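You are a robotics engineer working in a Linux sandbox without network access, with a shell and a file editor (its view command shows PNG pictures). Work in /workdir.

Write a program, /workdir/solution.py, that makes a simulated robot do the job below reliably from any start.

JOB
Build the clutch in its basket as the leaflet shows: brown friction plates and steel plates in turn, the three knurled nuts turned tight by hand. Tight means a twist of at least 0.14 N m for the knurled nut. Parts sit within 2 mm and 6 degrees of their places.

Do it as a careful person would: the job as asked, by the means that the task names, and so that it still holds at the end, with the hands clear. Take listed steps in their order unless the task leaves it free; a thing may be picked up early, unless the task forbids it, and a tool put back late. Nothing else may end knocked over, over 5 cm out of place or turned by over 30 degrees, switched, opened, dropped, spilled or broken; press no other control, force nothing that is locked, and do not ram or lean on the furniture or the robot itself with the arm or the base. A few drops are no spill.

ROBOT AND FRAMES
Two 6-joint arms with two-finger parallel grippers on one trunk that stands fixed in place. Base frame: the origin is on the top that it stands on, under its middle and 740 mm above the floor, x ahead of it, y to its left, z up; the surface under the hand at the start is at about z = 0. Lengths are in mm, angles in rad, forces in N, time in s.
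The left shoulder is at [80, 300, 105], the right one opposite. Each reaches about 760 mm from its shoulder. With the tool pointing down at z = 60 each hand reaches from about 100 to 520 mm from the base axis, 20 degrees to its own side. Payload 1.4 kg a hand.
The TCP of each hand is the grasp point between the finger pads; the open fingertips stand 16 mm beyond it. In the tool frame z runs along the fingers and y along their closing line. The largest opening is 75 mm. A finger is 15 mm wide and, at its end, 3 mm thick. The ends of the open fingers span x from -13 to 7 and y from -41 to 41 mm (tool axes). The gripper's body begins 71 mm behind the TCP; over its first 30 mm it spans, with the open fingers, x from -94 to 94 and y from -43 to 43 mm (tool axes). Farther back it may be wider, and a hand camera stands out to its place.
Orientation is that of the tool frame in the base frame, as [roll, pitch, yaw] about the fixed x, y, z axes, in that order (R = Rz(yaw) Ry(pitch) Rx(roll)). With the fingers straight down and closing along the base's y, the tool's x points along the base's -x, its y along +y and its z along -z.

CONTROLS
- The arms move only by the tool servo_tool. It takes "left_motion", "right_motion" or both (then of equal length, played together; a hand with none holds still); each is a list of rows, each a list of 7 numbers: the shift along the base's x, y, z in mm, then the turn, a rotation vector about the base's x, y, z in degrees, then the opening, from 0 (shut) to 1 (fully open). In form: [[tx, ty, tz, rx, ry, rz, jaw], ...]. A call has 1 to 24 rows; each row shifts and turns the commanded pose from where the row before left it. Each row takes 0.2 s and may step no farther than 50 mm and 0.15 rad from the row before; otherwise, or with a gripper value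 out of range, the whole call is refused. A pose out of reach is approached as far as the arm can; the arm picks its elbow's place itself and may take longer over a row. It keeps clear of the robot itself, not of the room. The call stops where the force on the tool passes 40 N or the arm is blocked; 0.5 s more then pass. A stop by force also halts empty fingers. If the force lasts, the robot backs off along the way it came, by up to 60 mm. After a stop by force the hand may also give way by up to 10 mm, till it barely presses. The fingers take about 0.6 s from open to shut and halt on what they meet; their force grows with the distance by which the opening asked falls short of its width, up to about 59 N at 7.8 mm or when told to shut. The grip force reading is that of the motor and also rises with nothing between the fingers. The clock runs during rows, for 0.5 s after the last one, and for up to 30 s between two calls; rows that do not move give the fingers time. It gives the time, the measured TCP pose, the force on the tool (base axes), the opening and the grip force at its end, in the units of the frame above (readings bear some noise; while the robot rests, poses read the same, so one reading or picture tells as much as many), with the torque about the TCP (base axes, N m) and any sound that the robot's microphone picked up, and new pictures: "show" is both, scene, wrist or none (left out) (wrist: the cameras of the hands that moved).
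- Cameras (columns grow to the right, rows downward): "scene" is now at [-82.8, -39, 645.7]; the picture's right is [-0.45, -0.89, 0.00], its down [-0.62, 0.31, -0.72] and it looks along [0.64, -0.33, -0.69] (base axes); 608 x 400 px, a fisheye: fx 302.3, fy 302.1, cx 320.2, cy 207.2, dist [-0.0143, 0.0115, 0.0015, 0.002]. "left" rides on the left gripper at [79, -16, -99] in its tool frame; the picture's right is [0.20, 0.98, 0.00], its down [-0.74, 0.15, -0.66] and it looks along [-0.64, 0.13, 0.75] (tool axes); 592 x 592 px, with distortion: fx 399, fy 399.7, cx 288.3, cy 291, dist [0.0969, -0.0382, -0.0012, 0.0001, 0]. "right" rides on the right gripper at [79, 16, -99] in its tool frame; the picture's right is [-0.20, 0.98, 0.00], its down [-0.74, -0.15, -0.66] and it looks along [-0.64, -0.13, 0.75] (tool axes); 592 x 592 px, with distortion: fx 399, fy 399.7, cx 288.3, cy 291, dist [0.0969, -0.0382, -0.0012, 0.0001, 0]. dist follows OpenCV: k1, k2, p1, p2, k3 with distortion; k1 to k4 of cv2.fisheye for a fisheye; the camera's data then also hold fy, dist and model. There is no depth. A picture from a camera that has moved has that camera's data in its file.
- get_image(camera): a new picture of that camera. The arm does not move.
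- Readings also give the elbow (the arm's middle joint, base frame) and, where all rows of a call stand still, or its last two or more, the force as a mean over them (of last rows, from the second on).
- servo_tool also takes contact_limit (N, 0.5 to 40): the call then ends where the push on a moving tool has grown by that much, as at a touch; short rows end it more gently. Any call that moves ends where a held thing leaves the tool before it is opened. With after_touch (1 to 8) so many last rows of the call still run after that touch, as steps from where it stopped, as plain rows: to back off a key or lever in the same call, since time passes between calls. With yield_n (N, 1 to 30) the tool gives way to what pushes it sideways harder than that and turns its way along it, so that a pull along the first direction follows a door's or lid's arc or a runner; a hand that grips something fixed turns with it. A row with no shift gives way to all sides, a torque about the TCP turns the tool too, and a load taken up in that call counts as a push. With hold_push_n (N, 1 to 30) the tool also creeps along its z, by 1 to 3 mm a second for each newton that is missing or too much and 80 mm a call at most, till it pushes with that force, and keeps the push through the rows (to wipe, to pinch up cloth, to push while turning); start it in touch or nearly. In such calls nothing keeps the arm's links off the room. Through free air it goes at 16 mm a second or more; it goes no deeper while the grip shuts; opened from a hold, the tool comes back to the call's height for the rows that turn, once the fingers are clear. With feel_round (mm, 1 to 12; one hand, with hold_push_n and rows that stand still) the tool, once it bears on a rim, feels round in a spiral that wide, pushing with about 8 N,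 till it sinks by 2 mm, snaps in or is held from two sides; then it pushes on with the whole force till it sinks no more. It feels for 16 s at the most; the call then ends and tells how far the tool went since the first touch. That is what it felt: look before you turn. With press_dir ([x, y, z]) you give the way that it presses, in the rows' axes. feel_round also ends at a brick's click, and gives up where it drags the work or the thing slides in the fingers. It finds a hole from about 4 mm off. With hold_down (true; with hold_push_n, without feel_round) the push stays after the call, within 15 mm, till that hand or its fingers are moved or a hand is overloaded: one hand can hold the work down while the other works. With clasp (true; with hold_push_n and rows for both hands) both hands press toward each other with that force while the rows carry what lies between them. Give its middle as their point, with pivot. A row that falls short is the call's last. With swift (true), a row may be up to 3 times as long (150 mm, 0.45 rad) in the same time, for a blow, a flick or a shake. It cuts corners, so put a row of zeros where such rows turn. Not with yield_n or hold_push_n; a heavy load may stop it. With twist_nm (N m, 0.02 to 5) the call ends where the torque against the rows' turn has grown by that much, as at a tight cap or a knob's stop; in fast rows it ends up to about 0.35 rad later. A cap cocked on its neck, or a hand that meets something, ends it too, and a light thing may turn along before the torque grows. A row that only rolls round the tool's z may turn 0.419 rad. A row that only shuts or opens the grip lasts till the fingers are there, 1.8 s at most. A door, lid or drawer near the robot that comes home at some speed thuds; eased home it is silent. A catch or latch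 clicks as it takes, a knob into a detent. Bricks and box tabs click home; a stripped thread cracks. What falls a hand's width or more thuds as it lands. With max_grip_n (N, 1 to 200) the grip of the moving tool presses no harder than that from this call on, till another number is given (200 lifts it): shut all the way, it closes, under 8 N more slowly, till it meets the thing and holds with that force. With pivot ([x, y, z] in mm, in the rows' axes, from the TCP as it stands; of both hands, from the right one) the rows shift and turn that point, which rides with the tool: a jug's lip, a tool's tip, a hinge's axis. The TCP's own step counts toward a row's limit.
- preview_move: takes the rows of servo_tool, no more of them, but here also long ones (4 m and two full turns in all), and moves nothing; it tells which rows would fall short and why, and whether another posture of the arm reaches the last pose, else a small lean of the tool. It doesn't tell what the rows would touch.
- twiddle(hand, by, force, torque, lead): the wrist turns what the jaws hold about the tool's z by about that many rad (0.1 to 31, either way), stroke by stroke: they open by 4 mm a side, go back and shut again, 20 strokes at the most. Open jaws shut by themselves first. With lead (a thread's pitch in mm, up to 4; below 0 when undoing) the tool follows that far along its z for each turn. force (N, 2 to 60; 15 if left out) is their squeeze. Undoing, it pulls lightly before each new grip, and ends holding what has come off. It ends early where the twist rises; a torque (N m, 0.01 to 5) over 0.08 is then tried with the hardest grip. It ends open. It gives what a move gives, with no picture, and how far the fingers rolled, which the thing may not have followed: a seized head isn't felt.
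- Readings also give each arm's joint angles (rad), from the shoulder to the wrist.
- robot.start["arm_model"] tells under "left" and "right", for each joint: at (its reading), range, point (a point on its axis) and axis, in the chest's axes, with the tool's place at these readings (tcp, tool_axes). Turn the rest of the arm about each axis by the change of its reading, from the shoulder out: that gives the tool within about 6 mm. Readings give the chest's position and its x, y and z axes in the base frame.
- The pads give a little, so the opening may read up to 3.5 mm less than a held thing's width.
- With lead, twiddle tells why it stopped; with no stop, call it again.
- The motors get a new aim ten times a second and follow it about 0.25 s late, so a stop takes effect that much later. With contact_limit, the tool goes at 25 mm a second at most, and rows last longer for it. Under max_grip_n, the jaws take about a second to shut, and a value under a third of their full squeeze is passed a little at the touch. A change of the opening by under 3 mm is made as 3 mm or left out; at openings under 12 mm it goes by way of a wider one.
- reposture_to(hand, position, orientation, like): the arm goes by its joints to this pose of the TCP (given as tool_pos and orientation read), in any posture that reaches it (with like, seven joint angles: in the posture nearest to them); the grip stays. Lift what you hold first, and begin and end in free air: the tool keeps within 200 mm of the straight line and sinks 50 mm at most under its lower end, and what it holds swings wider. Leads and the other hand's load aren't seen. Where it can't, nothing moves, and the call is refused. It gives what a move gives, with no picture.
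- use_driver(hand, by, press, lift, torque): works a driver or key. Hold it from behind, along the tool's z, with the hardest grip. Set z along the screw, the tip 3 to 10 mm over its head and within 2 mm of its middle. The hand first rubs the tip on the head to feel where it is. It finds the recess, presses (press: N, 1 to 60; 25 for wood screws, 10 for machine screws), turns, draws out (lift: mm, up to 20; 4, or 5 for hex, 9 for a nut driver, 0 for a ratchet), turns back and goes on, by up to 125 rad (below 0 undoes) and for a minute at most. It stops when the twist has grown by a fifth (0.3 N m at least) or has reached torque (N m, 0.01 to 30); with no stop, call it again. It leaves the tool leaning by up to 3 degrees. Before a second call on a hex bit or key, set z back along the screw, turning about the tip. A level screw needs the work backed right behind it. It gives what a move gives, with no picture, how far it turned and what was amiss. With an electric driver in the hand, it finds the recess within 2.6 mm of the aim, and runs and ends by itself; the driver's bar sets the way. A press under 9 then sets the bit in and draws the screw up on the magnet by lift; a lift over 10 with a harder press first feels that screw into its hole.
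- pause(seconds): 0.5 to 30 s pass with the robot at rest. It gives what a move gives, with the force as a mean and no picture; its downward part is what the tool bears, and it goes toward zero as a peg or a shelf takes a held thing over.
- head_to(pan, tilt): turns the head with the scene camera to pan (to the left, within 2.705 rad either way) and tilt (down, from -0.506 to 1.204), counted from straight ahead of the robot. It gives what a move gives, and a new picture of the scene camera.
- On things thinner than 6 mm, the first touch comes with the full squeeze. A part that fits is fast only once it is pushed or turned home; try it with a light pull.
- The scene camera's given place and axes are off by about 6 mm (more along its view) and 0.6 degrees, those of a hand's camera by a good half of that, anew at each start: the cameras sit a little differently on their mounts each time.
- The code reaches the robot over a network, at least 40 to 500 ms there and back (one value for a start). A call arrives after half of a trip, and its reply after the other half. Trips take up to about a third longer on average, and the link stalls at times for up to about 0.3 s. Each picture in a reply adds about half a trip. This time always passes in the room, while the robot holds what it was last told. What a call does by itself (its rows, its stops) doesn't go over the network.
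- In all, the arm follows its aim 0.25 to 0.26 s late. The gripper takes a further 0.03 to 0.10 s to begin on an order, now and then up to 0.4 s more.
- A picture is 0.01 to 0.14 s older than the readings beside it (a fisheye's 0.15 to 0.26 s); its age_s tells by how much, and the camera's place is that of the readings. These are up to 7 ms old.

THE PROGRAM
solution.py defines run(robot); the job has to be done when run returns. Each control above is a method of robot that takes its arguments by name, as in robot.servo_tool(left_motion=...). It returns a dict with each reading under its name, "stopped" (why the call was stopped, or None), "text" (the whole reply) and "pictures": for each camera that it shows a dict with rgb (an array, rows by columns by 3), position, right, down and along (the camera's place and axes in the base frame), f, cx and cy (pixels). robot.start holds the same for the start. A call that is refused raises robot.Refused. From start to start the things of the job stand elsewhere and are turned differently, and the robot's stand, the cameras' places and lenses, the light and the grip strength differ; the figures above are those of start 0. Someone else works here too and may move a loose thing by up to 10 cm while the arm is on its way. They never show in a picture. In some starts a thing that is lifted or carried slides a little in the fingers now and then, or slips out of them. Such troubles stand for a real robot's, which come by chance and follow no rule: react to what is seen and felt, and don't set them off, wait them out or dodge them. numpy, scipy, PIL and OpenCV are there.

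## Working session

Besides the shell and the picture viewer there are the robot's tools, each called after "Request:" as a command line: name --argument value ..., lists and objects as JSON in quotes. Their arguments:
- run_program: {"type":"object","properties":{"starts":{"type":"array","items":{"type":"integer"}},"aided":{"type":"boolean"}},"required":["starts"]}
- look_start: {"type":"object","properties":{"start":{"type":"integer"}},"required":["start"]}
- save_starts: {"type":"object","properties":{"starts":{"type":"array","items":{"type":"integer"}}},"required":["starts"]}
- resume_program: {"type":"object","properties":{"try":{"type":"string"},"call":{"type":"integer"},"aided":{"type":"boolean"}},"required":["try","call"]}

Start 0 reads:
clock: 0.0
left_tool_pos: [398.8, 296.9, 118.9]
left_orientation: [-3.136, -0.016, 3.141]
left_ft_force: [1.1, -0.7, 0.9]
left_moment: [0.01, 0.0, 0.01]
left_width: 75.1
left_grip_force: 0.1
left_joint angles: [0.005, 0.449, 0.0, 1.3, 1.407, 1.566, 0.005]
left_elbow: [195.1, 299.1, 343.1]
right_tool_pos: [397.9, -297.0, 121.0]
right_orientation: [3.138, -0.03, -3.141]
right_ft_force: [0.0, 0.2, 0.1]
right_moment: [-0.01, -0.02, 0.02]
right_width: 75.1
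right_grip_force: 0.0
right_joint angles: [0.007, 0.461, 0.0, 1.278, 1.433, 1.567, 0.007]
right_elbow: [197.1, -298.9, 341.9]
chest position: [-0.0, 0.0, 105.0]
chest axes: [[1.0, 0.0, 0.0], [0.0, 1.0, 0.0], [0.0, 0.0, 1.0]]
head pan, tilt: [-0.468, 0.764]
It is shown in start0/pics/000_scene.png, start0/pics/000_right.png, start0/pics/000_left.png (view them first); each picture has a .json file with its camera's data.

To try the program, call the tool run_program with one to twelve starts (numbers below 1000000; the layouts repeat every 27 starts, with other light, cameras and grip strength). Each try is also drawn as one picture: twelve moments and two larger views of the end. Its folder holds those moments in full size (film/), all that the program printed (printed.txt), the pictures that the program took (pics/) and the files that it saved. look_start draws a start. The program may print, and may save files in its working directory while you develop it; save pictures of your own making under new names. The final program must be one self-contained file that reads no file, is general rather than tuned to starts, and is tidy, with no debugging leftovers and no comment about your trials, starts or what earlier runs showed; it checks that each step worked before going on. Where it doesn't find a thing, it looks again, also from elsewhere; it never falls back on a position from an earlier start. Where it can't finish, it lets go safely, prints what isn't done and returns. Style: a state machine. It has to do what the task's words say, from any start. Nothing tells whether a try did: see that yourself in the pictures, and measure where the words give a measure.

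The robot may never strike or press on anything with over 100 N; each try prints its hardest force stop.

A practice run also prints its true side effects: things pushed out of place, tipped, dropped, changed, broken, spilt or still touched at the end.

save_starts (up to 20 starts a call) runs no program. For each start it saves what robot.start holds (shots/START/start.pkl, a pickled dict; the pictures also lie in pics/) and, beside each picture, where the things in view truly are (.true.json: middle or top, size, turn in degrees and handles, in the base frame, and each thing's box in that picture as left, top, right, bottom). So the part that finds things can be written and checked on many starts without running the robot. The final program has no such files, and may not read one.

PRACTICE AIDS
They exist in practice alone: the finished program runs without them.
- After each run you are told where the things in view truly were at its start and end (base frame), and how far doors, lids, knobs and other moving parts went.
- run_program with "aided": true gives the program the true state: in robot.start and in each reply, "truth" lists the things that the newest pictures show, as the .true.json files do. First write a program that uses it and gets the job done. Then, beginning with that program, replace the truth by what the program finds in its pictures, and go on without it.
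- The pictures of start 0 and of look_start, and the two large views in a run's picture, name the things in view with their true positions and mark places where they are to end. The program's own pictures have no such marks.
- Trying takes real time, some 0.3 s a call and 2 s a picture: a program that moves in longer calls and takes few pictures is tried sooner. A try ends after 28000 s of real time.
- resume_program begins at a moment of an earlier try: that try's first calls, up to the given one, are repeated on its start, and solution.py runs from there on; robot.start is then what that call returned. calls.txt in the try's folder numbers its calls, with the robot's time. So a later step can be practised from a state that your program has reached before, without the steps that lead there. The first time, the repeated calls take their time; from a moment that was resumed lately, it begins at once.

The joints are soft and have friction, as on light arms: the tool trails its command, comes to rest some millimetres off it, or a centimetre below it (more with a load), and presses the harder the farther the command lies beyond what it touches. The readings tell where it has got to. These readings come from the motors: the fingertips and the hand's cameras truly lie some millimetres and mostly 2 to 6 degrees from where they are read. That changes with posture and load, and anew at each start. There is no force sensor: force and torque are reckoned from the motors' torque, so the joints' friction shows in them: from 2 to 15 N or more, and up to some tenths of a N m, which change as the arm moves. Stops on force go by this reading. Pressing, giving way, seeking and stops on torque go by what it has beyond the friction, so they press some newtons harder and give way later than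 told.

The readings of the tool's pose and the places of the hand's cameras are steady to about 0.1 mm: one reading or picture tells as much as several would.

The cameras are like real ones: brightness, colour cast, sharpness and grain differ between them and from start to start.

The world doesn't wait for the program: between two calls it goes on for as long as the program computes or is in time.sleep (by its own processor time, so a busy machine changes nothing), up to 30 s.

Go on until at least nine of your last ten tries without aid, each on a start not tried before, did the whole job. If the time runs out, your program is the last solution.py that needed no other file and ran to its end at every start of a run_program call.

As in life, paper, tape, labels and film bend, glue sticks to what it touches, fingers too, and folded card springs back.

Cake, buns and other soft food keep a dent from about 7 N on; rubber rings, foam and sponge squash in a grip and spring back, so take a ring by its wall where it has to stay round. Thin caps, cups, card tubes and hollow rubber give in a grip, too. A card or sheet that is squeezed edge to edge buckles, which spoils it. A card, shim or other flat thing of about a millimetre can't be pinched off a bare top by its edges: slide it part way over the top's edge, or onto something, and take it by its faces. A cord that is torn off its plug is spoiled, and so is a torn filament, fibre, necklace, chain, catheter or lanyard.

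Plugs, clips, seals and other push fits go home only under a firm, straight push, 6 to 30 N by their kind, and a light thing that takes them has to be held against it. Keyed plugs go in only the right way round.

```bash
cd /workdir; ls -laR . | head -50; cat start0/pics/*.json; nproc; free -g; python3 -c "import cv2, scipy, numpy; print(cv2.__version__, scipy.__version__, numpy.__version__)"; pip list 2>/dev/null
```

```text
.:
total 16
drwxr-xr-x  4 agent agent 4096 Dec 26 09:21 .
drwxr-xr-x 22 root  root  4096 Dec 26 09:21 ..
drwxr-xr-x  2 agent agent 4096 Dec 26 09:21 pics
drwxr-xr-x  3 agent agent 4096 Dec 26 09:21 start0

./pics:
total 8
drwxr-xr-x 2 agent agent 4096 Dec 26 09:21 .
drwxr-xr-x 4 agent agent 4096 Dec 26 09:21 ..

./start0:
total 12
drwxr-xr-x 3 agent agent 4096 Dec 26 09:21 .
drwxr-xr-x 4 agent agent 4096 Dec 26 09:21 ..
drwxr-xr-x 2 agent agent 4096 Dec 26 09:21 pics

./start0/pics:
total 1356
drwxr-xr-x 2 agent agent   4096 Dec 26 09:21 .
drwxr-xr-x 3 agent agent   4096 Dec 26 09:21 ..
-rw-r--r-- 1 agent agent    275 Jan  1  1970 000_left.json
-rw-r--r-- 1 agent agent 415294 Jan  1  1970 000_left.png
-rw-r--r-- 1 agent agent    276 Jan  1  1970 000_right.json
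-rw-r--r-- 1 agent agent 529945 Jan  1  1970 000_right.png
-rw-r--r-- 1 agent agent    270 Jan  1  1970 000_scene.json
-rw-r--r-- 1 agent agent 414030 Jan  1  1970 000_scene.png
{"position": [320.1, 280.7, 219.3], "right": [-0.2017, 0.9795, -0.0026], "down": [0.7476, 0.1557, 0.6456], "along": [0.6327, 0.1283, -0.7637], "f": 399.0, "cx": 288.3, "cy": 291.0, "fy": 399.7, "dist": [0.0969, -0.0382, -0.0012, 0.0001, 0], "model": "radial", "age_s": 0.024}{"position": [320.8, -281.6, 223.2], "right": [0.2035, 0.9791, -0.0045], "down": [0.757, -0.1545, 0.6348], "along": [0.6208, -0.1327, -0.7727], "f": 399.0, "cx": 288.3, "cy": 291.0, "fy": 399.7, "dist": [0.0969, -0.0382, -0.0012, 0.0001, 0], "model": "radial", "age_s": 0.044}{"position": [-82.8, -39.0, 645.7], "right": [-0.4514, -0.8923, 0.0], "down": [-0.6174, 0.3123, -0.722], "along": [0.6443, -0.3259, -0.6919], "f": 302.3, "cx": 320.2, "cy": 207.2, "fy": 302.1, "dist": [-0.0143, 0.0115, 0.0015, 0.002], "model": "fisheye", "age_s": 0.224}2
               total        used        free      shared  buff/cache   available
Mem:               3           0           3           0           0           3
Swap:              0           0           0
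4.12.0 1.16.1 2.3.5
```

View /workdir/start0/pics/000_scene.png

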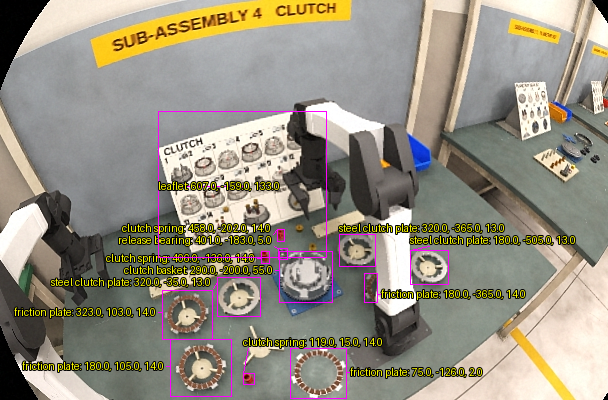

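View /workdir/start0/pics/000_right.png

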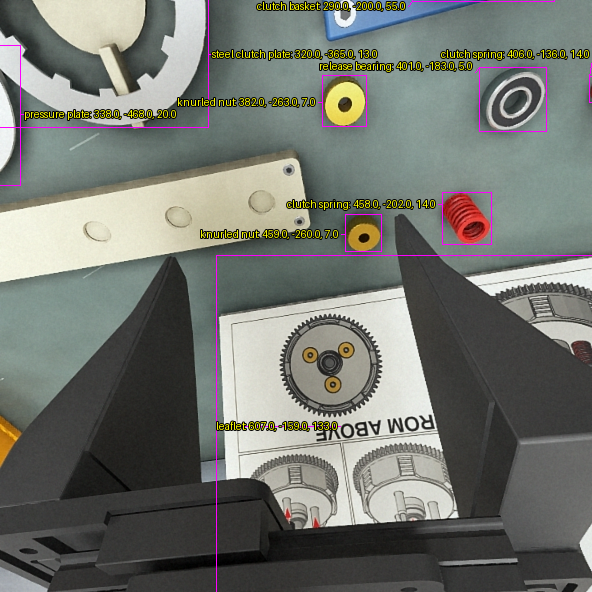

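View /workdir/start0/pics/000_left.png

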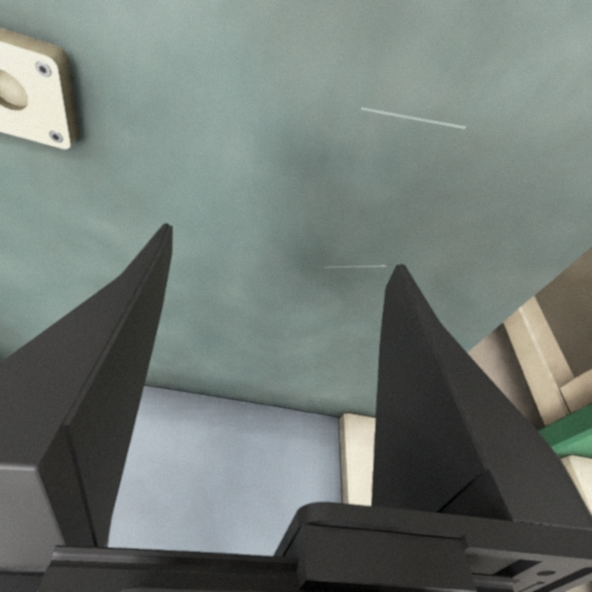

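Request:
save_starts --starts '[0,1,2,3,4,5,6,7,8,9,10,11,12,13,14,15,16,17,18,19]'

```text
shots/0: start.pkl, pics/000_scene.true.json, pics/000_right.true.json, pics/000_left.true.json
shots/1: start.pkl, pics/000_scene.true.json, pics/000_right.true.json, pics/000_left.true.json
shots/2: start.pkl, pics/000_scene.true.json, pics/000_right.true.json, pics/000_left.true.json
shots/3: start.pkl, pics/000_scene.true.json, pics/000_right.true.json, pics/000_left.true.json
shots/4: start.pkl, pics/000_scene.true.json, pics/000_right.true.json, pics/000_left.true.json
shots/5: start.pkl, pics/000_scene.true.json, pics/000_right.true.json, pics/000_left.true.json
shots/6: start.pkl, pics/000_scene.true.json, pics/000_right.true.json, pics/000_left.true.json
shots/7: start.pkl, pics/000_scene.true.json, pics/000_right.true.json, pics/000_left.true.json
shots/8: start.pkl, pics/000_scene.true.json, pics/000_right.true.json, pics/000_left.true.json
shots/9: start.pkl, pics/000_scene.true.json, pics/000_right.true.json, pics/000_left.true.json
shots/10: start.pkl, pics/000_scene.true.json, pics/000_right.true.json, pics/000_left.true.json
shots/11: start.pkl, pics/000_scene.true.json, pics/000_right.true.json, pics/000_left.true.json
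shots/12: start.pkl, pics/000_scene.true.json, pics/000_right.true.json, pics/000_left.true.json
shots/13: start.pkl, pics/000_scene.true.json, pics/000_right.true.json, pics/000_left.true.json
shots/14: start.pkl, pics/000_scene.true.json, pics/000_right.true.json, pics/000_left.true.json
shots/15: start.pkl, pics/000_scene.true.json, pics/000_right.true.json, pics/000_left.true.json
shots/16: start.pkl, pics/000_scene.true.json, pics/000_right.true.json, pics/000_left.true.json
shots/17: start.pkl, pics/000_scene.true.json, pics/000_right.true.json, pics/000_left.true.json
shots/18: start.pkl, pics/000_scene.true.json, pics/000_right.true.json, pics/000_left.true.json
shots/19: start.pkl, pics/000_scene.true.json, pics/000_right.true.json, pics/000_left.true.json
```

Request:
look_start --start 1

```text
clock: 0.0
left_tool_pos: [397.0, 296.9, 124.7]
left_orientation: [-3.138, -0.023, 3.141]
left_ft_force: [0.1, 0.1, 0.0]
left_moment: [-0.01, -0.01, 0.01]
left_width: 74.9
left_grip_force: 0.1
left_joint angles: [0.007, 0.452, 0.0, 1.274, 1.44, 1.567, 0.007]
left_elbow: [194.9, 298.9, 341.9]
right_tool_pos: [399.7, -296.8, 127.1]
right_orientation: [3.136, -0.017, -3.14]
right_ft_force: [1.2, 0.6, 0.9]
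right_moment: [0.01, 0.0, 0.05]
right_width: 74.9
right_grip_force: 0.0
right_joint angles: [0.007, 0.459, 0.0, 1.255, 1.445, 1.566, 0.005]
right_elbow: [197.0, -299.1, 342.0]
chest position: [0.1, 0.1, 104.9]
chest axes: [[1.0, 0.0, 0.0], [0.0, 1.0, 0.0], [0.0, 0.0, 1.0]]
head pan, tilt: [0.162, 0.983]
pictures: runs/002_start1/pics/000_scene.png, runs/002_start1/pics/000_right.png, runs/002_start1/pics/000_left.png
```

```bash
cd /workdir; cat shots/0/pics/000_scene.true.json; echo; cat shots/0/pics/000_right.true.json; echo; python3 -c "
import pickle
d=pickle.load(open('shots/0/start.pkl','rb'))
for k,v in d.items():
    if k=='pictures':
        for c,p in v.items():
            print(c,{a:(b if a!='rgb' else b.shape) for a,b in p.items()})
    else: print(k,':',v)
"
```

```text
{"time_s": 0.0, "things": [{"name": "friction plate", "centre": [75.0, -126.0, 2.0], "size": [115.0, 107.0, 3.0], "yaw": -98.0, "tilt": 0, "foot_top_z": [0.0, 3.0], "box": [290, 348, 346, 398]}, {"name": "steel clutch plate", "centre": [180.0, -505.0, 13.0], "size": [102.0, 102.0, 2.0], "yaw": -86.0, "tilt": 0, "foot_top_z": [12.0, 14.0], "box": [410, 250, 448, 284]}, {"name": "friction plate", "centre": [180.0, -365.0, 14.0], "size": [115.0, 107.0, 3.0], "yaw": -96.0, "tilt": 0, "foot_top_z": [12.0, 15.0], "box": [364, 273, 377, 302]}, {"name": "steel clutch plate", "centre": [320.0, -35.0, 13.0], "size": [102.0, 102.0, 2.0], "yaw": -78.0, "tilt": 0, "foot_top_z": [12.0, 14.0], "box": [217, 277, 260, 316]}, {"name": "friction plate", "centre": [180.0, 105.0, 14.0], "size": [115.0, 107.0, 3.0], "yaw": -102.0, "tilt": 0, "foot_top_z": [12.0, 15.0], "box": [170, 339, 231, 396]}, {"name": "steel clutch plate", "centre": [320.0, -365.0, 13.0], "size": [102.0, 102.0, 2.0], "yaw": -70.0, "tilt":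 0, "foot_top_z": [12.0, 14.0], "box": [339, 234, 375, 266]}, {"name": "friction plate", "centre": [323.0, 103.0, 14.0], "size": [115.0, 107.0, 3.0], "yaw": -104.0, "tilt": 0, "foot_top_z": [12.0, 15.0], "box": [162, 290, 212, 339]}, {"name": "pressure plate", "centre": [338.0, -468.0, 20.0], "size": [102.0, 102.0, 20.0], "yaw": -152.0, "tilt": 12, "foot_top_z": [-4.0, 44.0]}, {"name": "release bearing", "centre": [401.0, -183.0, 5.0], "size": [26.0, 26.0, 10.0], "yaw": -53.0, "tilt": 0, "foot_top_z": [0.0, 10.0], "box": [278, 248, 287, 259]}, {"name": "clutch spring", "centre": [406.0, -136.0, 14.0], "size": [17.0, 17.0, 28.0], "yaw": 3.0, "tilt": 0, "foot_top_z": [0.0, 28.0], "box": [261, 251, 269, 263]}, {"name": "clutch spring", "centre": [119.0, 15.0, 14.0], "size": [17.0, 17.0, 28.0], "yaw": 69.0, "tilt": 0, "foot_top_z": [0.0, 28.0], "box": [243, 373, 254, 384]}, {"name": "clutch spring", "centre": [458.0, -202.0, 14.0], "size": [17.0, 17.0, 28.0], "yaw": -147.0, "tilt": 0, "foot_top_z": [0.0, 28.0], "box": [277, 229, 284, 241]}, {"name": "knurled nut", "centre": [459.0, -260.0, 7.0], "size": [20.0, 20.0, 14.0], "yaw": 174.0, "tilt": 0, "foot_top_z": [0.0, 14.0]}, {"name": "knurled nut", "centre": [382.0, -263.0, 7.0], "size": [20.0, 20.0, 14.0], "yaw": -65.0, "tilt": 0, "foot_top_z": [0.0, 14.0]}, {"name": "clutch basket", "centre": [290.0, -200.0, 55.0], "size": [127.0, 127.0, 95.0], "yaw": -90.0, "tilt": 0, "foot_top_z": [7.0, 102.0], "box": [279, 251, 332, 302]}, {"name": "leaflet", "centre": [607.0, -159.0, 133.0], "size": [420.0, 193.0, 265.0], "yaw": -90.0, "tilt": 0, "foot_top_z": [0.0, 265.0], "box": [158, 111, 326, 257]}]}
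{"time_s": 0.0, "things": [{"name": "friction plate", "centre": [75.0, -126.0, 2.0], "size": [115.0, 107.0, 3.0], "yaw": -98.0, "tilt": 0, "foot_top_z": [0.0, 3.0]}, {"name": "steel clutch plate", "centre": [180.0, -505.0, 13.0], "size": [102.0, 102.0, 2.0], "yaw": -86.0, "tilt": 0, "foot_top_z": [12.0, 14.0]}, {"name": "friction plate", "centre": [180.0, -365.0, 14.0], "size": [115.0, 107.0, 3.0], "yaw": -96.0, "tilt": 0, "foot_top_z": [12.0, 15.0]}, {"name": "steel clutch plate", "centre": [320.0, -35.0, 13.0], "size": [102.0, 102.0, 2.0], "yaw": -78.0, "tilt": 0, "foot_top_z": [12.0, 14.0]}, {"name": "friction plate", "centre": [180.0, 105.0, 14.0], "size": [115.0, 107.0, 3.0], "yaw": -102.0, "tilt": 0, "foot_top_z": [12.0, 15.0]}, {"name": "steel clutch plate", "centre": [320.0, -365.0, 13.0], "size": [102.0, 102.0, 2.0], "yaw": -70.0, "tilt": 0, "foot_top_z": [12.0, 14.0], "box": [-23, -22, 208, 127]}, {"name": "friction plate", "centre": [323.0, 103.0, 14.0], "size": [115.0, 107.0, 3.0], "yaw": -104.0, "tilt": 0, "foot_top_z": [12.0, 15.0]}, {"name": "pressure plate", "centre": [338.0, -468.0, 20.0], "size": [102.0, 102.0, 20.0], "yaw": -152.0, "tilt": 12, "foot_top_z": [-4.0, 44.0], "box": [-22, 45, 20, 185]}, {"name": "release bearing", "centre": [401.0, -183.0, 5.0], "size": [26.0, 26.0, 10.0], "yaw": -53.0, "tilt": 0, "foot_top_z": [0.0, 10.0], "box": [479, 67, 546, 131]}, {"name": "clutch spring", "centre": [406.0, -136.0, 14.0], "size": [17.0, 17.0, 28.0], "yaw": 3.0, "tilt": 0, "foot_top_z": [0.0, 28.0], "box": [589, 76, 598, 102]}, {"name": "clutch spring", "centre": [119.0, 15.0, 14.0], "size": [17.0, 17.0, 28.0], "yaw": 69.0, "tilt": 0, "foot_top_z": [0.0, 28.0]}, {"name": "clutch spring", "centre": [458.0, -202.0, 14.0], "size": [17.0, 17.0, 28.0], "yaw":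 -147.0, "tilt": 0, "foot_top_z": [0.0, 28.0], "box": [442, 192, 491, 244]}, {"name": "knurled nut", "centre": [459.0, -260.0, 7.0], "size": [20.0, 20.0, 14.0], "yaw": 174.0, "tilt": 0, "foot_top_z": [0.0, 14.0], "box": [345, 214, 381, 251]}, {"name": "knurled nut", "centre": [382.0, -263.0, 7.0], "size": [20.0, 20.0, 14.0], "yaw": -65.0, "tilt": 0, "foot_top_z": [0.0, 14.0], "box": [322, 75, 366, 126]}, {"name": "clutch basket", "centre": [290.0, -200.0, 55.0], "size": [127.0, 127.0, 95.0], "yaw": -90.0, "tilt": 0, "foot_top_z": [7.0, 102.0], "box": [412, -21, 554, 1]}, {"name": "leaflet", "centre": [607.0, -159.0, 133.0], "size": [420.0, 193.0, 265.0], "yaw": -90.0, "tilt": 0, "foot_top_z": [0.0, 265.0], "box": [216, 255, 599, 602]}]}
stopped : None
text : clock: 0.0
left_tool_pos: [398.8, 296.9, 118.9]
left_orientation: [-3.136, -0.016, 3.141]
left_ft_force: [1.1, -0.7, 0.9]
left_moment: [0.01, 0.0, 0.01]
left_width: 75.1
left_grip_force: 0.1
left_joint angles: [0.005, 0.449, 0.0, 1.3, 1.407, 1.566, 0.005]
left_elbow: [195.1, 299.1, 343.1]
right_tool_pos: [397.9, -297.0, 121.0]
right_orientation: [3.138, -0.03, -3.141]
right_ft_force: [0.0, 0.2, 0.1]
right_moment: [-0.01, -0.02, 0.02]
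right_width: 75.1
right_grip_force: 0.0
right_joint angles: [0.007, 0.461, 0.0, 1.278, 1.433, 1.567, 0.007]
right_elbow: [197.1, -298.9, 341.9]
chest position: [-0.0, 0.0, 105.0]
chest axes: [[1.0, 0.0, 0.0], [0.0, 1.0, 0.0], [0.0, 0.0, 1.0]]
head pan, tilt: [-0.468, 0.764]
clock : 0.0
left_tool_pos : [398.8, 296.9, 118.9]
left_orientation : [-3.136, -0.016, 3.141]
left_ft_force : [1.1, -0.7, 0.9]
left_moment : [0.01, 0.0, 0.01]
left_width : 75.1
left_grip_force : 0.1
left_joint angles : [0.005, 0.449, 0.0, 1.3, 1.407, 1.566, 0.005]
left_elbow : [195.1, 299.1, 343.1]
right_tool_pos : [397.9, -297.0, 121.0]
right_orientation : [3.138, -0.03, -3.141]
right_ft_force : [0.0, 0.2, 0.1]
right_moment : [-0.01, -0.02, 0.02]
right_width : 75.1
right_grip_force : 0.0
right_joint angles : [0.007, 0.461, 0.0, 1.278, 1.433, 1.567, 0.007]
right_elbow : [197.1, -298.9, 341.9]
chest position : [-0.0, 0.0, 105.0]
chest axes : [[1.0, 0.0, 0.0], [0.0, 1.0, 0.0], [0.0, 0.0, 1.0]]
head pan, tilt : [-0.468, 0.764]
scene {'position': array([-82.8, -39. , 645.7]), 'right': array([-0.4514, -0.8923,  0.    ]), 'down': array([-0.6174,  0.3123, -0.722 ]), 'along': array([ 0.6443, -0.3259, -0.6919]), 'f': 302.3, 'cx': 320.2, 'cy': 207.2, 'fy': 302.1, 'dist': array([-0.0143,  0.0115,  0.0015,  0.002 ]), 'model': 'fisheye', 'age_s': 0.224, 'rgb': (400, 608, 3)}
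right {'position': array([ 320.8, -281.6,  223.2]), 'right': array([ 0.2035,  0.9791, -0.0045]), 'down': array([ 0.757 , -0.1545,  0.6348]), 'along': array([ 0.6208, -0.1327, -0.7727]), 'f': 399.0, 'cx': 288.3, 'cy': 291.0, 'fy': 399.7, 'dist': array([ 0.0969, -0.0382, -0.0012,  0.0001,  0.    ]), 'model': 'radial', 'age_s': 0.044, 'rgb': (592, 592, 3)}
left {'position': array([320.1, 280.7, 219.3]), 'right': array([-0.2017,  0.9795, -0.0026]), 'down': array([0.7476, 0.1557, 0.6456]), 'along': array([ 0.6327,  0.1283, -0.7637]), 'f': 399.0, 'cx': 288.3, 'cy': 291.0, 'fy': 399.7, 'dist': array([ 0.0969, -0.0382, -0.0012,  0.0001,  0.    ]), 'model': 'radial', 'age_s': 0.024, 'rgb': (592, 592, 3)}
arm_model : {'left': {'at': [0.00611, 0.4489, 0.0, 1.30027, 1.40726, 1.56626, 0.00559], 'range': [[-2.58309, 3.01942], [-1.53589, 2.05949], [0.0, 0.0], [0.03491, 3.05433], [-1.53589, 1.53589], [0.03491, 3.10669], [-2.05949, 2.05949]], 'point': [[60.0, 300.0, -40.9], [80.0, 299.9, 0.0], [80.0, 299.9, 0.0], [194.6, 299.2, 237.9], [446.3, 297.6, 253.4], [484.7, 297.4, 178.9], [444.7, 297.5, 144.2]], 'axis': [[0.0, 0.0, -1.0], [0.0061, 1.0, 0.0], [0.0, 0.0, 0.0], [0.0061, 1.0, 0.0], [0.0061, 1.0, 0.0], [0.9999, -0.0061, -0.0149], [0.0149, 0.0045, 0.9999]], 'slides': [False, False, False, False, False, False, False], 'tcp': [398.8, 296.9, 13.8], 'tool_axes': [[-0.9999, 0.0005, 0.0149], [0.0004, 1.0, -0.0045], [-0.0149, -0.0045, -0.9999]]}, 'right': {'at': [0.00628, 0.46042, 0.0, 1.27776, 1.43326, 1.568, 0.00628], 'range': [[-2.58309, 3.01942], [-1.53589, 2.05949], [0.0, 0.0], [0.03491, 3.05433], [-1.53589, 1.53589], [0.03491, 3.10669], [-2.05949, 2.05949]], 'point': [[60.0, -300.0, -40.9], [80.0, -299.8, 0.0], [80.0, -299.8, 0.0], [197.3, -299.1, 236.5], [448.9, -297.5, 254.9], [486.1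, -297.3, 179.7], [445.6, -297.5, 145.6]], 'axis': [[0.0, 0.0, 1.0], [-0.0063, 1.0, 0.0], [0.0, 0.0, 0.0], [-0.0063, 1.0, 0.0], [-0.0063, 1.0, 0.0], [-0.9995, -0.0063, 0.0299], [-0.0299, 0.0027, -0.9995]], 'slides': [False, False, False, False, False, False, False], 'tcp': [397.7, -297.1, 16.0], 'tool_axes': [[-0.9996, -0.0001, 0.0299], [0.0, 1.0, 0.0027], [-0.0299, 0.0027, -0.9995]]}}
```

View /workdir/runs/002_start1/pics/000_scene.png

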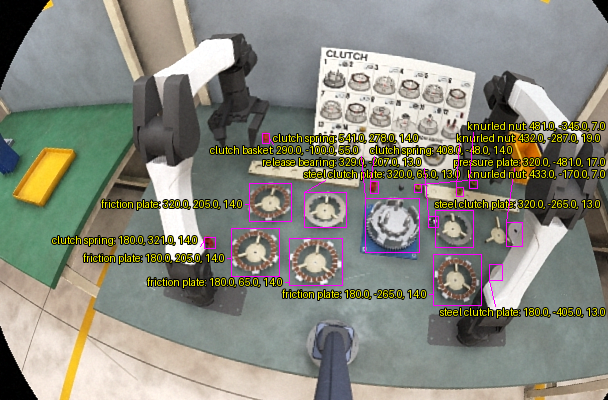

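```bash
cd /workdir; cat > /tmp/ls.py <<'E'
import json,glob,pickle,sys
for s in map(int,sys.argv[1:]):
    T=json.load(open(f'shots/{s}/pics/000_scene.true.json'))['things']
    d=pickle.load(open(f'shots/{s}/start.pkl','rb'))
    print('==',s,d['left_tool_pos'],d['right_tool_pos'],d['head pan, tilt'],d['pictures']['scene']['position'], len(T))
    for t in sorted(T,key=lambda t:t['name']):
        print('   ',t['name'],t['centre'],t['size'],'yaw',t['yaw'],'tilt',t['tilt'],t['foot_top_z'],{k:v for k,v in t.items() if k not in('name','centre','size','yaw','tilt','foot_top_z','box')} or '')
E
python3 /tmp/ls.py 1 2 3 4 5 6
python3 - <<'E'
from PIL import Image
for k in range(0,20,6):
    W=Image.new('RGB',(608*3,800))
    for i in range(6):
        if k+i<20: W.paste(Image.open(f'/workdir/shots/{k+i}/pics/000_scene.png'),((i%3)*608,(i//3)*400))
    W.save(f'/tmp/sheet{k}.png')
E
```

```text
== 1 [397.0, 296.9, 124.7] [399.7, -296.8, 127.1] [0.162, 0.983] [-87.   12.  628.2] 16
    clutch basket [290.0, -100.0, 55.0] [127.0, 127.0, 95.0] yaw -90.0 tilt 0 [7.0, 102.0] 
    clutch spring [408.0, -48.0, 14.0] [17.0, 17.0, 28.0] yaw -3.0 tilt 0 [0.0, 28.0] 
    clutch spring [541.0, 278.0, 14.0] [17.0, 17.0, 28.0] yaw -103.0 tilt 0 [0.0, 28.0] 
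    clutch spring [180.0, 321.0, 14.0] [17.0, 17.0, 28.0] yaw 114.0 tilt 0 [0.0, 28.0] 
    friction plate [180.0, 65.0, 14.0] [115.0, 107.0, 3.0] yaw -90.0 tilt 0 [12.0, 15.0] 
    friction plate [180.0, -265.0, 14.0] [115.0, 107.0, 3.0] yaw -96.0 tilt 0 [12.0, 15.0] 
    friction plate [180.0, 205.0, 14.0] [115.0, 107.0, 3.0] yaw -102.0 tilt 0 [12.0, 15.0] 
    friction plate [320.0, 205.0, 14.0] [115.0, 107.0, 3.0] yaw -108.0 tilt 0 [12.0, 15.0] 
    knurled nut [433.0, -170.0, 7.0] [20.0, 20.0, 14.0] yaw 153.0 tilt 0 [0.0, 14.0] 
    knurled nut [432.0, -287.0, 19.0] [20.0, 20.0, 14.0] yaw 164.0 tilt 0 [12.0, 26.0] 
    knurled nut [481.0, -345.0, 7.0] [20.0, 20.0, 14.0] yaw 142.0 tilt 0 [0.0, 14.0] 
    pressure plate [320.0, -481.0, 17.0] [102.0, 102.0, 20.0] yaw -155.0 tilt 8 [-2.0, 35.0] 
    release bearing [329.0, -207.0, 13.0] [26.0, 26.0, 10.0] yaw 99.0 tilt 51 [-2.0, 27.0] 
    steel clutch plate [180.0, -405.0, 13.0] [102.0, 102.0, 2.0] yaw -86.0 tilt 0 [12.0, 14.0] 
    steel clutch plate [320.0, 65.0, 13.0] [102.0, 102.0, 2.0] yaw -78.0 tilt 0 [12.0, 14.0] 
    steel clutch plate [320.0, -265.0, 13.0] [102.0, 102.0, 2.0] yaw -70.0 tilt 0 [12.0, 14.0] 
== 2 [397.9, 297.0, 104.6] [398.2, -296.7, 125.1] [-0.6, 1.201] [-112.1  -32.8  613.7] 16
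    clutch spring [543.0, 208.0, 14.0] [17.0, 17.0, 28.0] yaw 87.0 tilt 0 [0.0, 28.0] 
    clutch spring [498.0, 218.0, 14.0] [17.0, 17.0, 28.0] yaw 88.0 tilt 0 [0.0, 28.0] 
    clutch spring [422.0, -110.0, 14.0] [17.0, 17.0, 28.0] yaw 30.0 tilt 0 [0.0, 28.0] 
    friction plate [180.0, 65.0, 14.0] [115.0, 107.0, 3.0] yaw -90.0 tilt 0 [12.0, 15.0] 
    friction plate [180.0, -265.0, 14.0] [115.0, 107.0, 3.0] yaw -96.0 tilt 0 [12.0, 15.0] 
    friction plate [180.0, 205.0, 14.0] [115.0, 107.0, 3.0] yaw -102.0 tilt 0 [12.0, 15.0] 
    friction plate [320.0, 205.0, 14.0] [115.0, 107.0, 3.0] yaw -108.0 tilt 0 [12.0, 15.0] 
    knurled nut [463.0, -142.0, 7.0] [20.0, 20.0, 14.0] yaw 54.0 tilt 0 [0.0, 14.0] 
    pressure plate [221.0, -426.0, 22.0] [102.0, 102.0, 20.0] yaw -41.0 tilt 8 [4.0, 40.0] 
    release bearing [449.0, -45.0, 5.0] [26.0, 26.0, 10.0] yaw -148.0 tilt 0 [0.0, 10.0] 
    spring retainer [425.0, 115.0, 22.0] [20.0, 20.0, 4.0] yaw -90.0 tilt 0 [20.0, 24.0] 
    spring retainer [425.0, 65.0, 22.0] [20.0, 20.0, 4.0] yaw -90.0 tilt 0 [20.0, 24.0] 
    spring retainer [425.0, 15.0, 22.0] [20.0, 20.0, 4.0] yaw -90.0 tilt 0 [20.0, 24.0] 
    steel clutch plate [180.0, -405.0, 13.0] [102.0, 102.0, 2.0] yaw -86.0 tilt 0 [12.0, 14.0] 
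    steel clutch plate [320.0, 65.0, 13.0] [102.0, 102.0, 2.0] yaw -78.0 tilt 0 [12.0, 14.0] 
    steel clutch plate [320.0, -265.0, 13.0] [102.0, 102.0, 2.0] yaw -70.0 tilt 0 [12.0, 14.0] 
== 3 [397.9, 296.9, 107.4] [399.3, -297.1, 128.1] [-0.164, 1.117] [-96.3 -10.5 618.9] 16
    clutch basket [290.0, -100.0, 55.0] [127.0, 127.0, 95.0] yaw -90.0 tilt 0 [7.0, 102.0] 
    clutch spring [503.0, 226.0, 14.0] [17.0, 17.0, 28.0] yaw -27.0 tilt 0 [0.0, 28.0] 
    clutch spring [414.0, 324.0, 14.0] [17.0, 17.0, 28.0] yaw 131.0 tilt 0 [0.0, 28.0] 
    clutch spring [573.0, 189.0, 14.0] [17.0, 17.0, 28.0] yaw 81.0 tilt 0 [0.0, 28.0] 
    friction plate [180.0, 65.0, 14.0] [115.0, 107.0, 3.0] yaw -90.0 tilt 0 [12.0, 15.0] 
    friction plate [180.0, -265.0, 14.0] [115.0, 107.0, 3.0] yaw -96.0 tilt 0 [12.0, 15.0] 
    friction plate [180.0, 205.0, 14.0] [115.0, 107.0, 3.0] yaw -102.0 tilt 0 [12.0, 15.0] 
    friction plate [320.0, 205.0, 14.0] [115.0, 107.0, 3.0] yaw -108.0 tilt 0 [12.0, 15.0] 
    knurled nut [476.0, -201.0, 7.0] [20.0, 20.0, 14.0] yaw -66.0 tilt 0 [0.0, 14.0] 
    knurled nut [342.0, -202.0, 7.0] [20.0, 20.0, 14.0] yaw -82.0 tilt 0 [0.0, 14.0] 
    knurled nut [409.0, -281.0, 19.0] [20.0, 20.0, 14.0] yaw 35.0 tilt 0 [12.0, 26.0] 
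    leaflet [604.0, -80.0, 133.0] [420.0, 193.0, 265.0] yaw -90.0 tilt 0 [0.0, 265.0] 
    pressure plate [301.0, -378.0, 20.0] [102.0, 102.0, 20.0] yaw -54.0 tilt 2 [8.0, 33.0] 
    release bearing [466.0, -149.0, 5.0] [26.0, 26.0, 10.0] yaw 154.0 tilt 0 [0.0, 10.0] 
    steel clutch plate [320.0, 65.0, 13.0] [102.0, 102.0, 2.0] yaw -78.0 tilt 0 [12.0, 14.0] 
    steel clutch plate [320.0, -265.0, 13.0] [102.0, 102.0, 2.0] yaw -70.0 tilt 0 [12.0, 14.0] 
== 4 [306.1, 297.4, 127.2] [398.5, -296.6, 120.5] [-0.387, 1.054] [-96.  -26.1 623. ] 16
    clutch basket [417.0, -219.0, 55.0] [127.0, 127.0, 95.0] yaw -45.0 tilt 0 [7.0, 102.0] 
    clutch spring [442.0, 28.0, 14.0] [17.0, 17.0, 28.0] yaw 0.0 tilt 0 [0.0, 28.0] 
    clutch spring [388.0, 189.0, 14.0] [17.0, 17.0, 28.0] yaw -76.0 tilt 0 [0.0, 28.0] 
    clutch spring [225.0, 209.0, 14.0] [17.0, 17.0, 28.0] yaw 66.0 tilt 0 [0.0, 28.0] 
    friction plate [260.0, -291.0, 2.0] [115.0, 107.0, 3.0] yaw -51.0 tilt 0 [0.0, 3.0] 
    friction plate [456.0, -414.0, 14.0] [115.0, 107.0, 3.0] yaw -51.0 tilt 0 [12.0, 15.0] 
    friction plate [124.0, -81.0, 14.0] [115.0, 107.0, 3.0] yaw -57.0 tilt 0 [12.0, 15.0] 
    friction plate [223.0, 18.0, 14.0] [115.0, 107.0, 3.0] yaw -63.0 tilt 0 [12.0, 15.0] 
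    knurled nut [471.0, -117.0, 7.0] [20.0, 20.0, 14.0] yaw -144.0 tilt 0 [0.0, 14.0] 
    knurled nut [613.0, -254.0, 19.0] [20.0, 20.0, 14.0] yaw 31.0 tilt 0 [12.0, 26.0] 
    leaflet [624.0, 31.0, 133.0] [420.0, 193.0, 265.0] yaw -44.0 tilt 0 [0.0, 265.0] 
    pressure plate [631.0, -450.0, 23.0] [102.0, 102.0, 20.0] yaw -171.0 tilt 2 [11.0, 34.0] 
    release bearing [471.0, -398.0, 14.0] [26.0, 26.0, 10.0] yaw -17.0 tilt 31 [0.0, 27.0] 
    steel clutch plate [555.0, -513.0, 13.0] [102.0, 102.0, 2.0] yaw -41.0 tilt 0 [12.0, 14.0] 
    steel clutch plate [322.0, -81.0, 13.0] [102.0, 102.0, 2.0] yaw -33.0 tilt 0 [12.0, 14.0] 
    steel clutch plate [555.0, -315.0, 13.0] [102.0, 102.0, 2.0] yaw -25.0 tilt 0 [12.0, 14.0] 
== 5 [306.2, 297.3, 127.1] [179.2, -531.6, 119.0] [-0.534, 1.201] [-110.   -29.5  613.7] 16
    clutch spring [493.0, -87.0, 14.0] [17.0, 17.0, 28.0] yaw -135.0 tilt 0 [0.0, 28.0] 
    clutch spring [363.0, 105.0, 14.0] [17.0, 17.0, 28.0] yaw 47.0 tilt 0 [0.0, 28.0] 
    clutch spring [397.0, 74.0, 14.0] [17.0, 17.0, 28.0] yaw 80.0 tilt 0 [0.0, 28.0] 
    friction plate [233.0, -315.0, 2.0] [115.0, 107.0, 3.0] yaw -33.0 tilt 0 [0.0, 3.0] 
    friction plate [456.0, -414.0, 14.0] [115.0, 107.0, 3.0] yaw -51.0 tilt 0 [12.0, 15.0] 
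    friction plate [124.0, -81.0, 14.0] [115.0, 107.0, 3.0] yaw -57.0 tilt 0 [12.0, 15.0] 
    friction plate [223.0, 18.0, 14.0] [115.0, 107.0, 3.0] yaw -63.0 tilt 0 [12.0, 15.0] 
    knurled nut [510.0, -135.0, 7.0] [20.0, 20.0, 14.0] yaw -48.0 tilt 0 [0.0, 14.0] 
    knurled nut [719.0, -243.0, 7.0] [20.0, 20.0, 14.0] yaw 133.0 tilt 0 [0.0, 14.0] 
    lifter pin [681.0, -503.0, 10.0] [15.0, 15.0, 20.0] yaw 153.0 tilt 0 [0.0, 21.0] 
    pressure plate [575.0, -462.0, 20.0] [102.0, 102.0, 20.0] yaw -43.0 tilt 12 [-4.0, 45.0] 
    spring retainer [361.0, 28.0, 22.0] [20.0, 20.0, 4.0] yaw -45.0 tilt 0 [20.0, 24.0] 
    spring retainer [396.0, -7.0, 22.0] [20.0, 20.0, 4.0] yaw -45.0 tilt 0 [20.0, 24.0] 
    steel clutch plate [554.0, -512.0, 14.0] [102.0, 102.0, 2.0] yaw -44.0 tilt 3 [10.0, 19.0] 
    steel clutch plate [322.0, -81.0, 13.0] [102.0, 102.0, 2.0] yaw -33.0 tilt 0 [12.0, 14.0] 
    steel clutch plate [555.0, -315.0, 13.0] [102.0, 102.0, 2.0] yaw -25.0 tilt 0 [12.0, 14.0] 
== 6 [396.7, 297.5, 114.1] [398.5, -297.2, 120.9] [-0.744, 1.201] [-117.3  -39.3  613.7] 16
    clutch spring [329.0, 145.0, 14.0] [17.0, 17.0, 28.0] yaw 123.0 tilt 0 [0.0, 28.0] 
    clutch spring [96.0, 100.0, 14.0] [17.0, 17.0, 28.0] yaw 76.0 tilt 0 [0.0, 28.0] 
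    clutch spring [475.0, -298.0, 14.0] [17.0, 17.0, 28.0] yaw 148.0 tilt 0 [0.0, 28.0] 
    friction plate [180.0, -135.0, 14.0] [115.0, 107.0, 3.0] yaw -90.0 tilt 0 [12.0, 15.0] 
    friction plate [180.0, -465.0, 14.0] [115.0, 107.0, 3.0] yaw -96.0 tilt 0 [12.0, 15.0] 
    friction plate [180.0, 5.0, 14.0] [115.0, 107.0, 3.0] yaw -102.0 tilt 0 [12.0, 15.0] 
    friction plate [320.0, 5.0, 14.0] [115.0, 107.0, 3.0] yaw -108.0 tilt 0 [12.0, 15.0] 
    knurled nut [398.0, -282.0, 7.0] [20.0, 20.0, 14.0] yaw -22.0 tilt 0 [0.0, 14.0] 
    knurled nut [482.0, -429.0, 7.0] [20.0, 20.0, 14.0] yaw 78.0 tilt 0 [0.0, 14.0] 
    pressure plate [260.0, -676.0, 17.0] [102.0, 102.0, 20.0] yaw 139.0 tilt 8 [-1.0, 34.0] 
    release bearing [-12.0, -488.0, 5.0] [26.0, 26.0, 10.0] yaw 85.0 tilt 0 [0.0, 10.0] 
    spring retainer [425.0, -135.0, 22.0] [20.0, 20.0, 4.0] yaw -90.0 tilt 0 [20.0, 24.0] 
    spring retainer [425.0, -185.0, 22.0] [20.0, 20.0, 4.0] yaw -90.0 tilt 0 [20.0, 24.0] 
    steel clutch plate [180.0, -605.0, 13.0] [102.0, 102.0, 2.0] yaw -86.0 tilt 0 [12.0, 14.0] 
    steel clutch plate [320.0, -135.0, 13.0] [102.0, 102.0, 2.0] yaw -78.0 tilt 0 [12.0, 14.0] 
    steel clutch plate [320.0, -465.0, 13.0] [102.0, 102.0, 2.0] yaw -70.0 tilt 0 [12.0, 14.0] 
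```

View /tmp/sheet0.png

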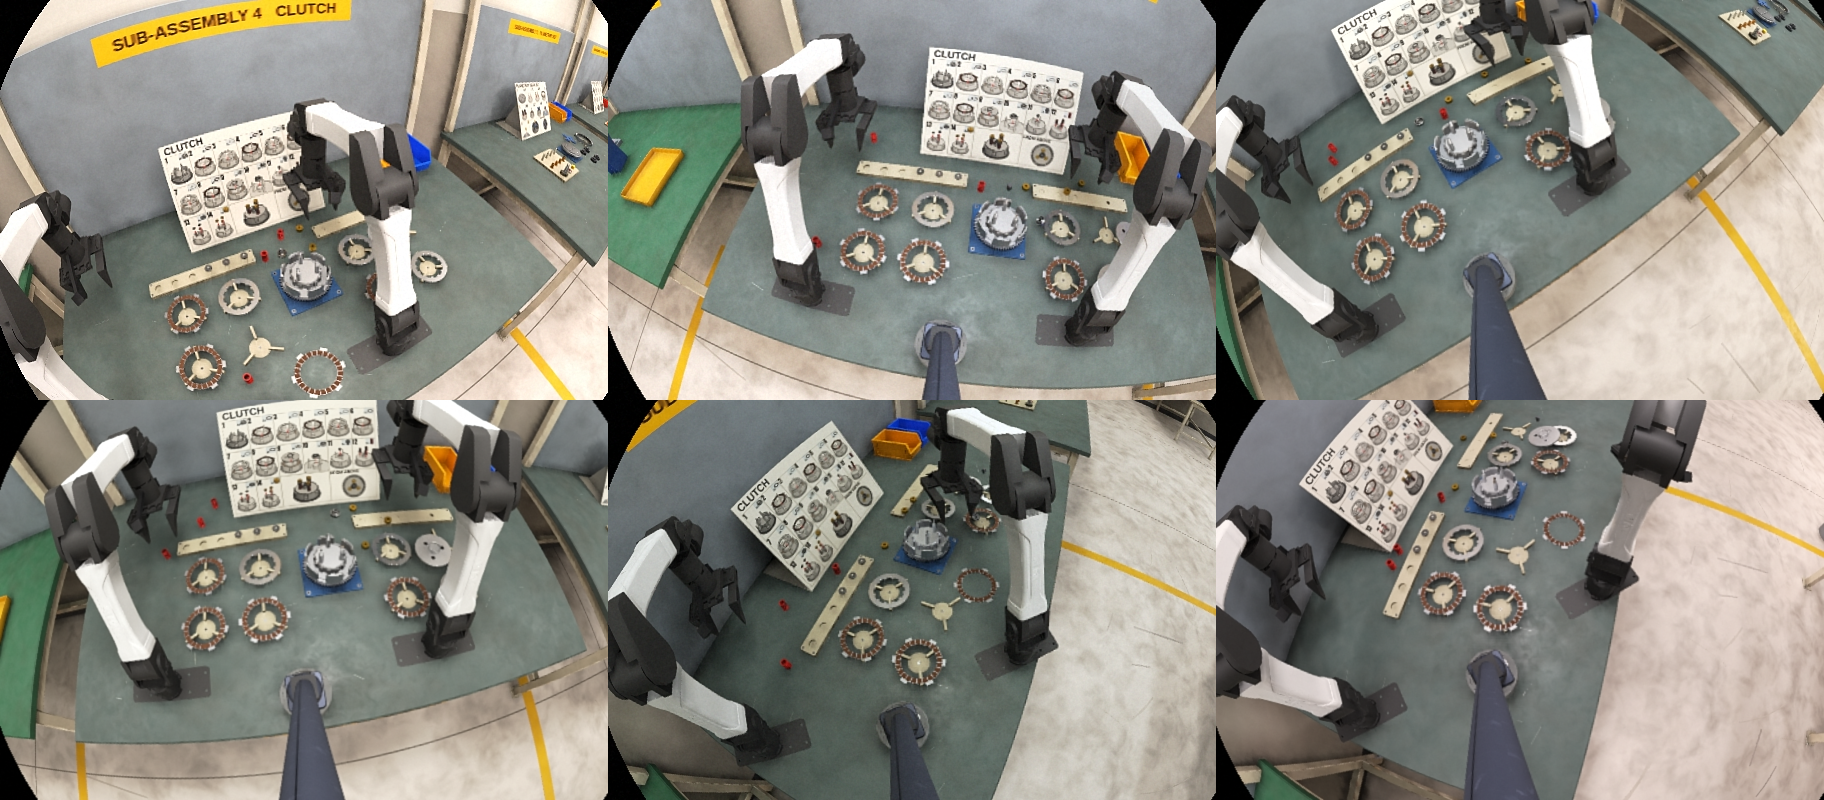

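Request:
save_starts --starts '[20,21,22,23,24,25,26,27,28,54]'

```text
shots/20: start.pkl, pics/000_scene.true.json, pics/000_right.true.json, pics/000_left.true.json
shots/21: start.pkl, pics/000_scene.true.json, pics/000_right.true.json, pics/000_left.true.json
shots/22: start.pkl, pics/000_scene.true.json, pics/000_right.true.json, pics/000_left.true.json
shots/23: start.pkl, pics/000_scene.true.json, pics/000_right.true.json, pics/000_left.true.json
shots/24: start.pkl, pics/000_scene.true.json, pics/000_right.true.json, pics/000_left.true.json
shots/25: start.pkl, pics/000_scene.true.json, pics/000_right.true.json, pics/000_left.true.json
shots/26: start.pkl, pics/000_scene.true.json, pics/000_right.true.json, pics/000_left.true.json
shots/27: start.pkl, pics/000_scene.true.json, pics/000_right.true.json, pics/000_left.true.json
shots/28: start.pkl, pics/000_scene.true.json, pics/000_right.true.json, pics/000_left.true.json
shots/54: start.pkl, pics/000_scene.true.json, pics/000_right.true.json, pics/000_left.true.json
```

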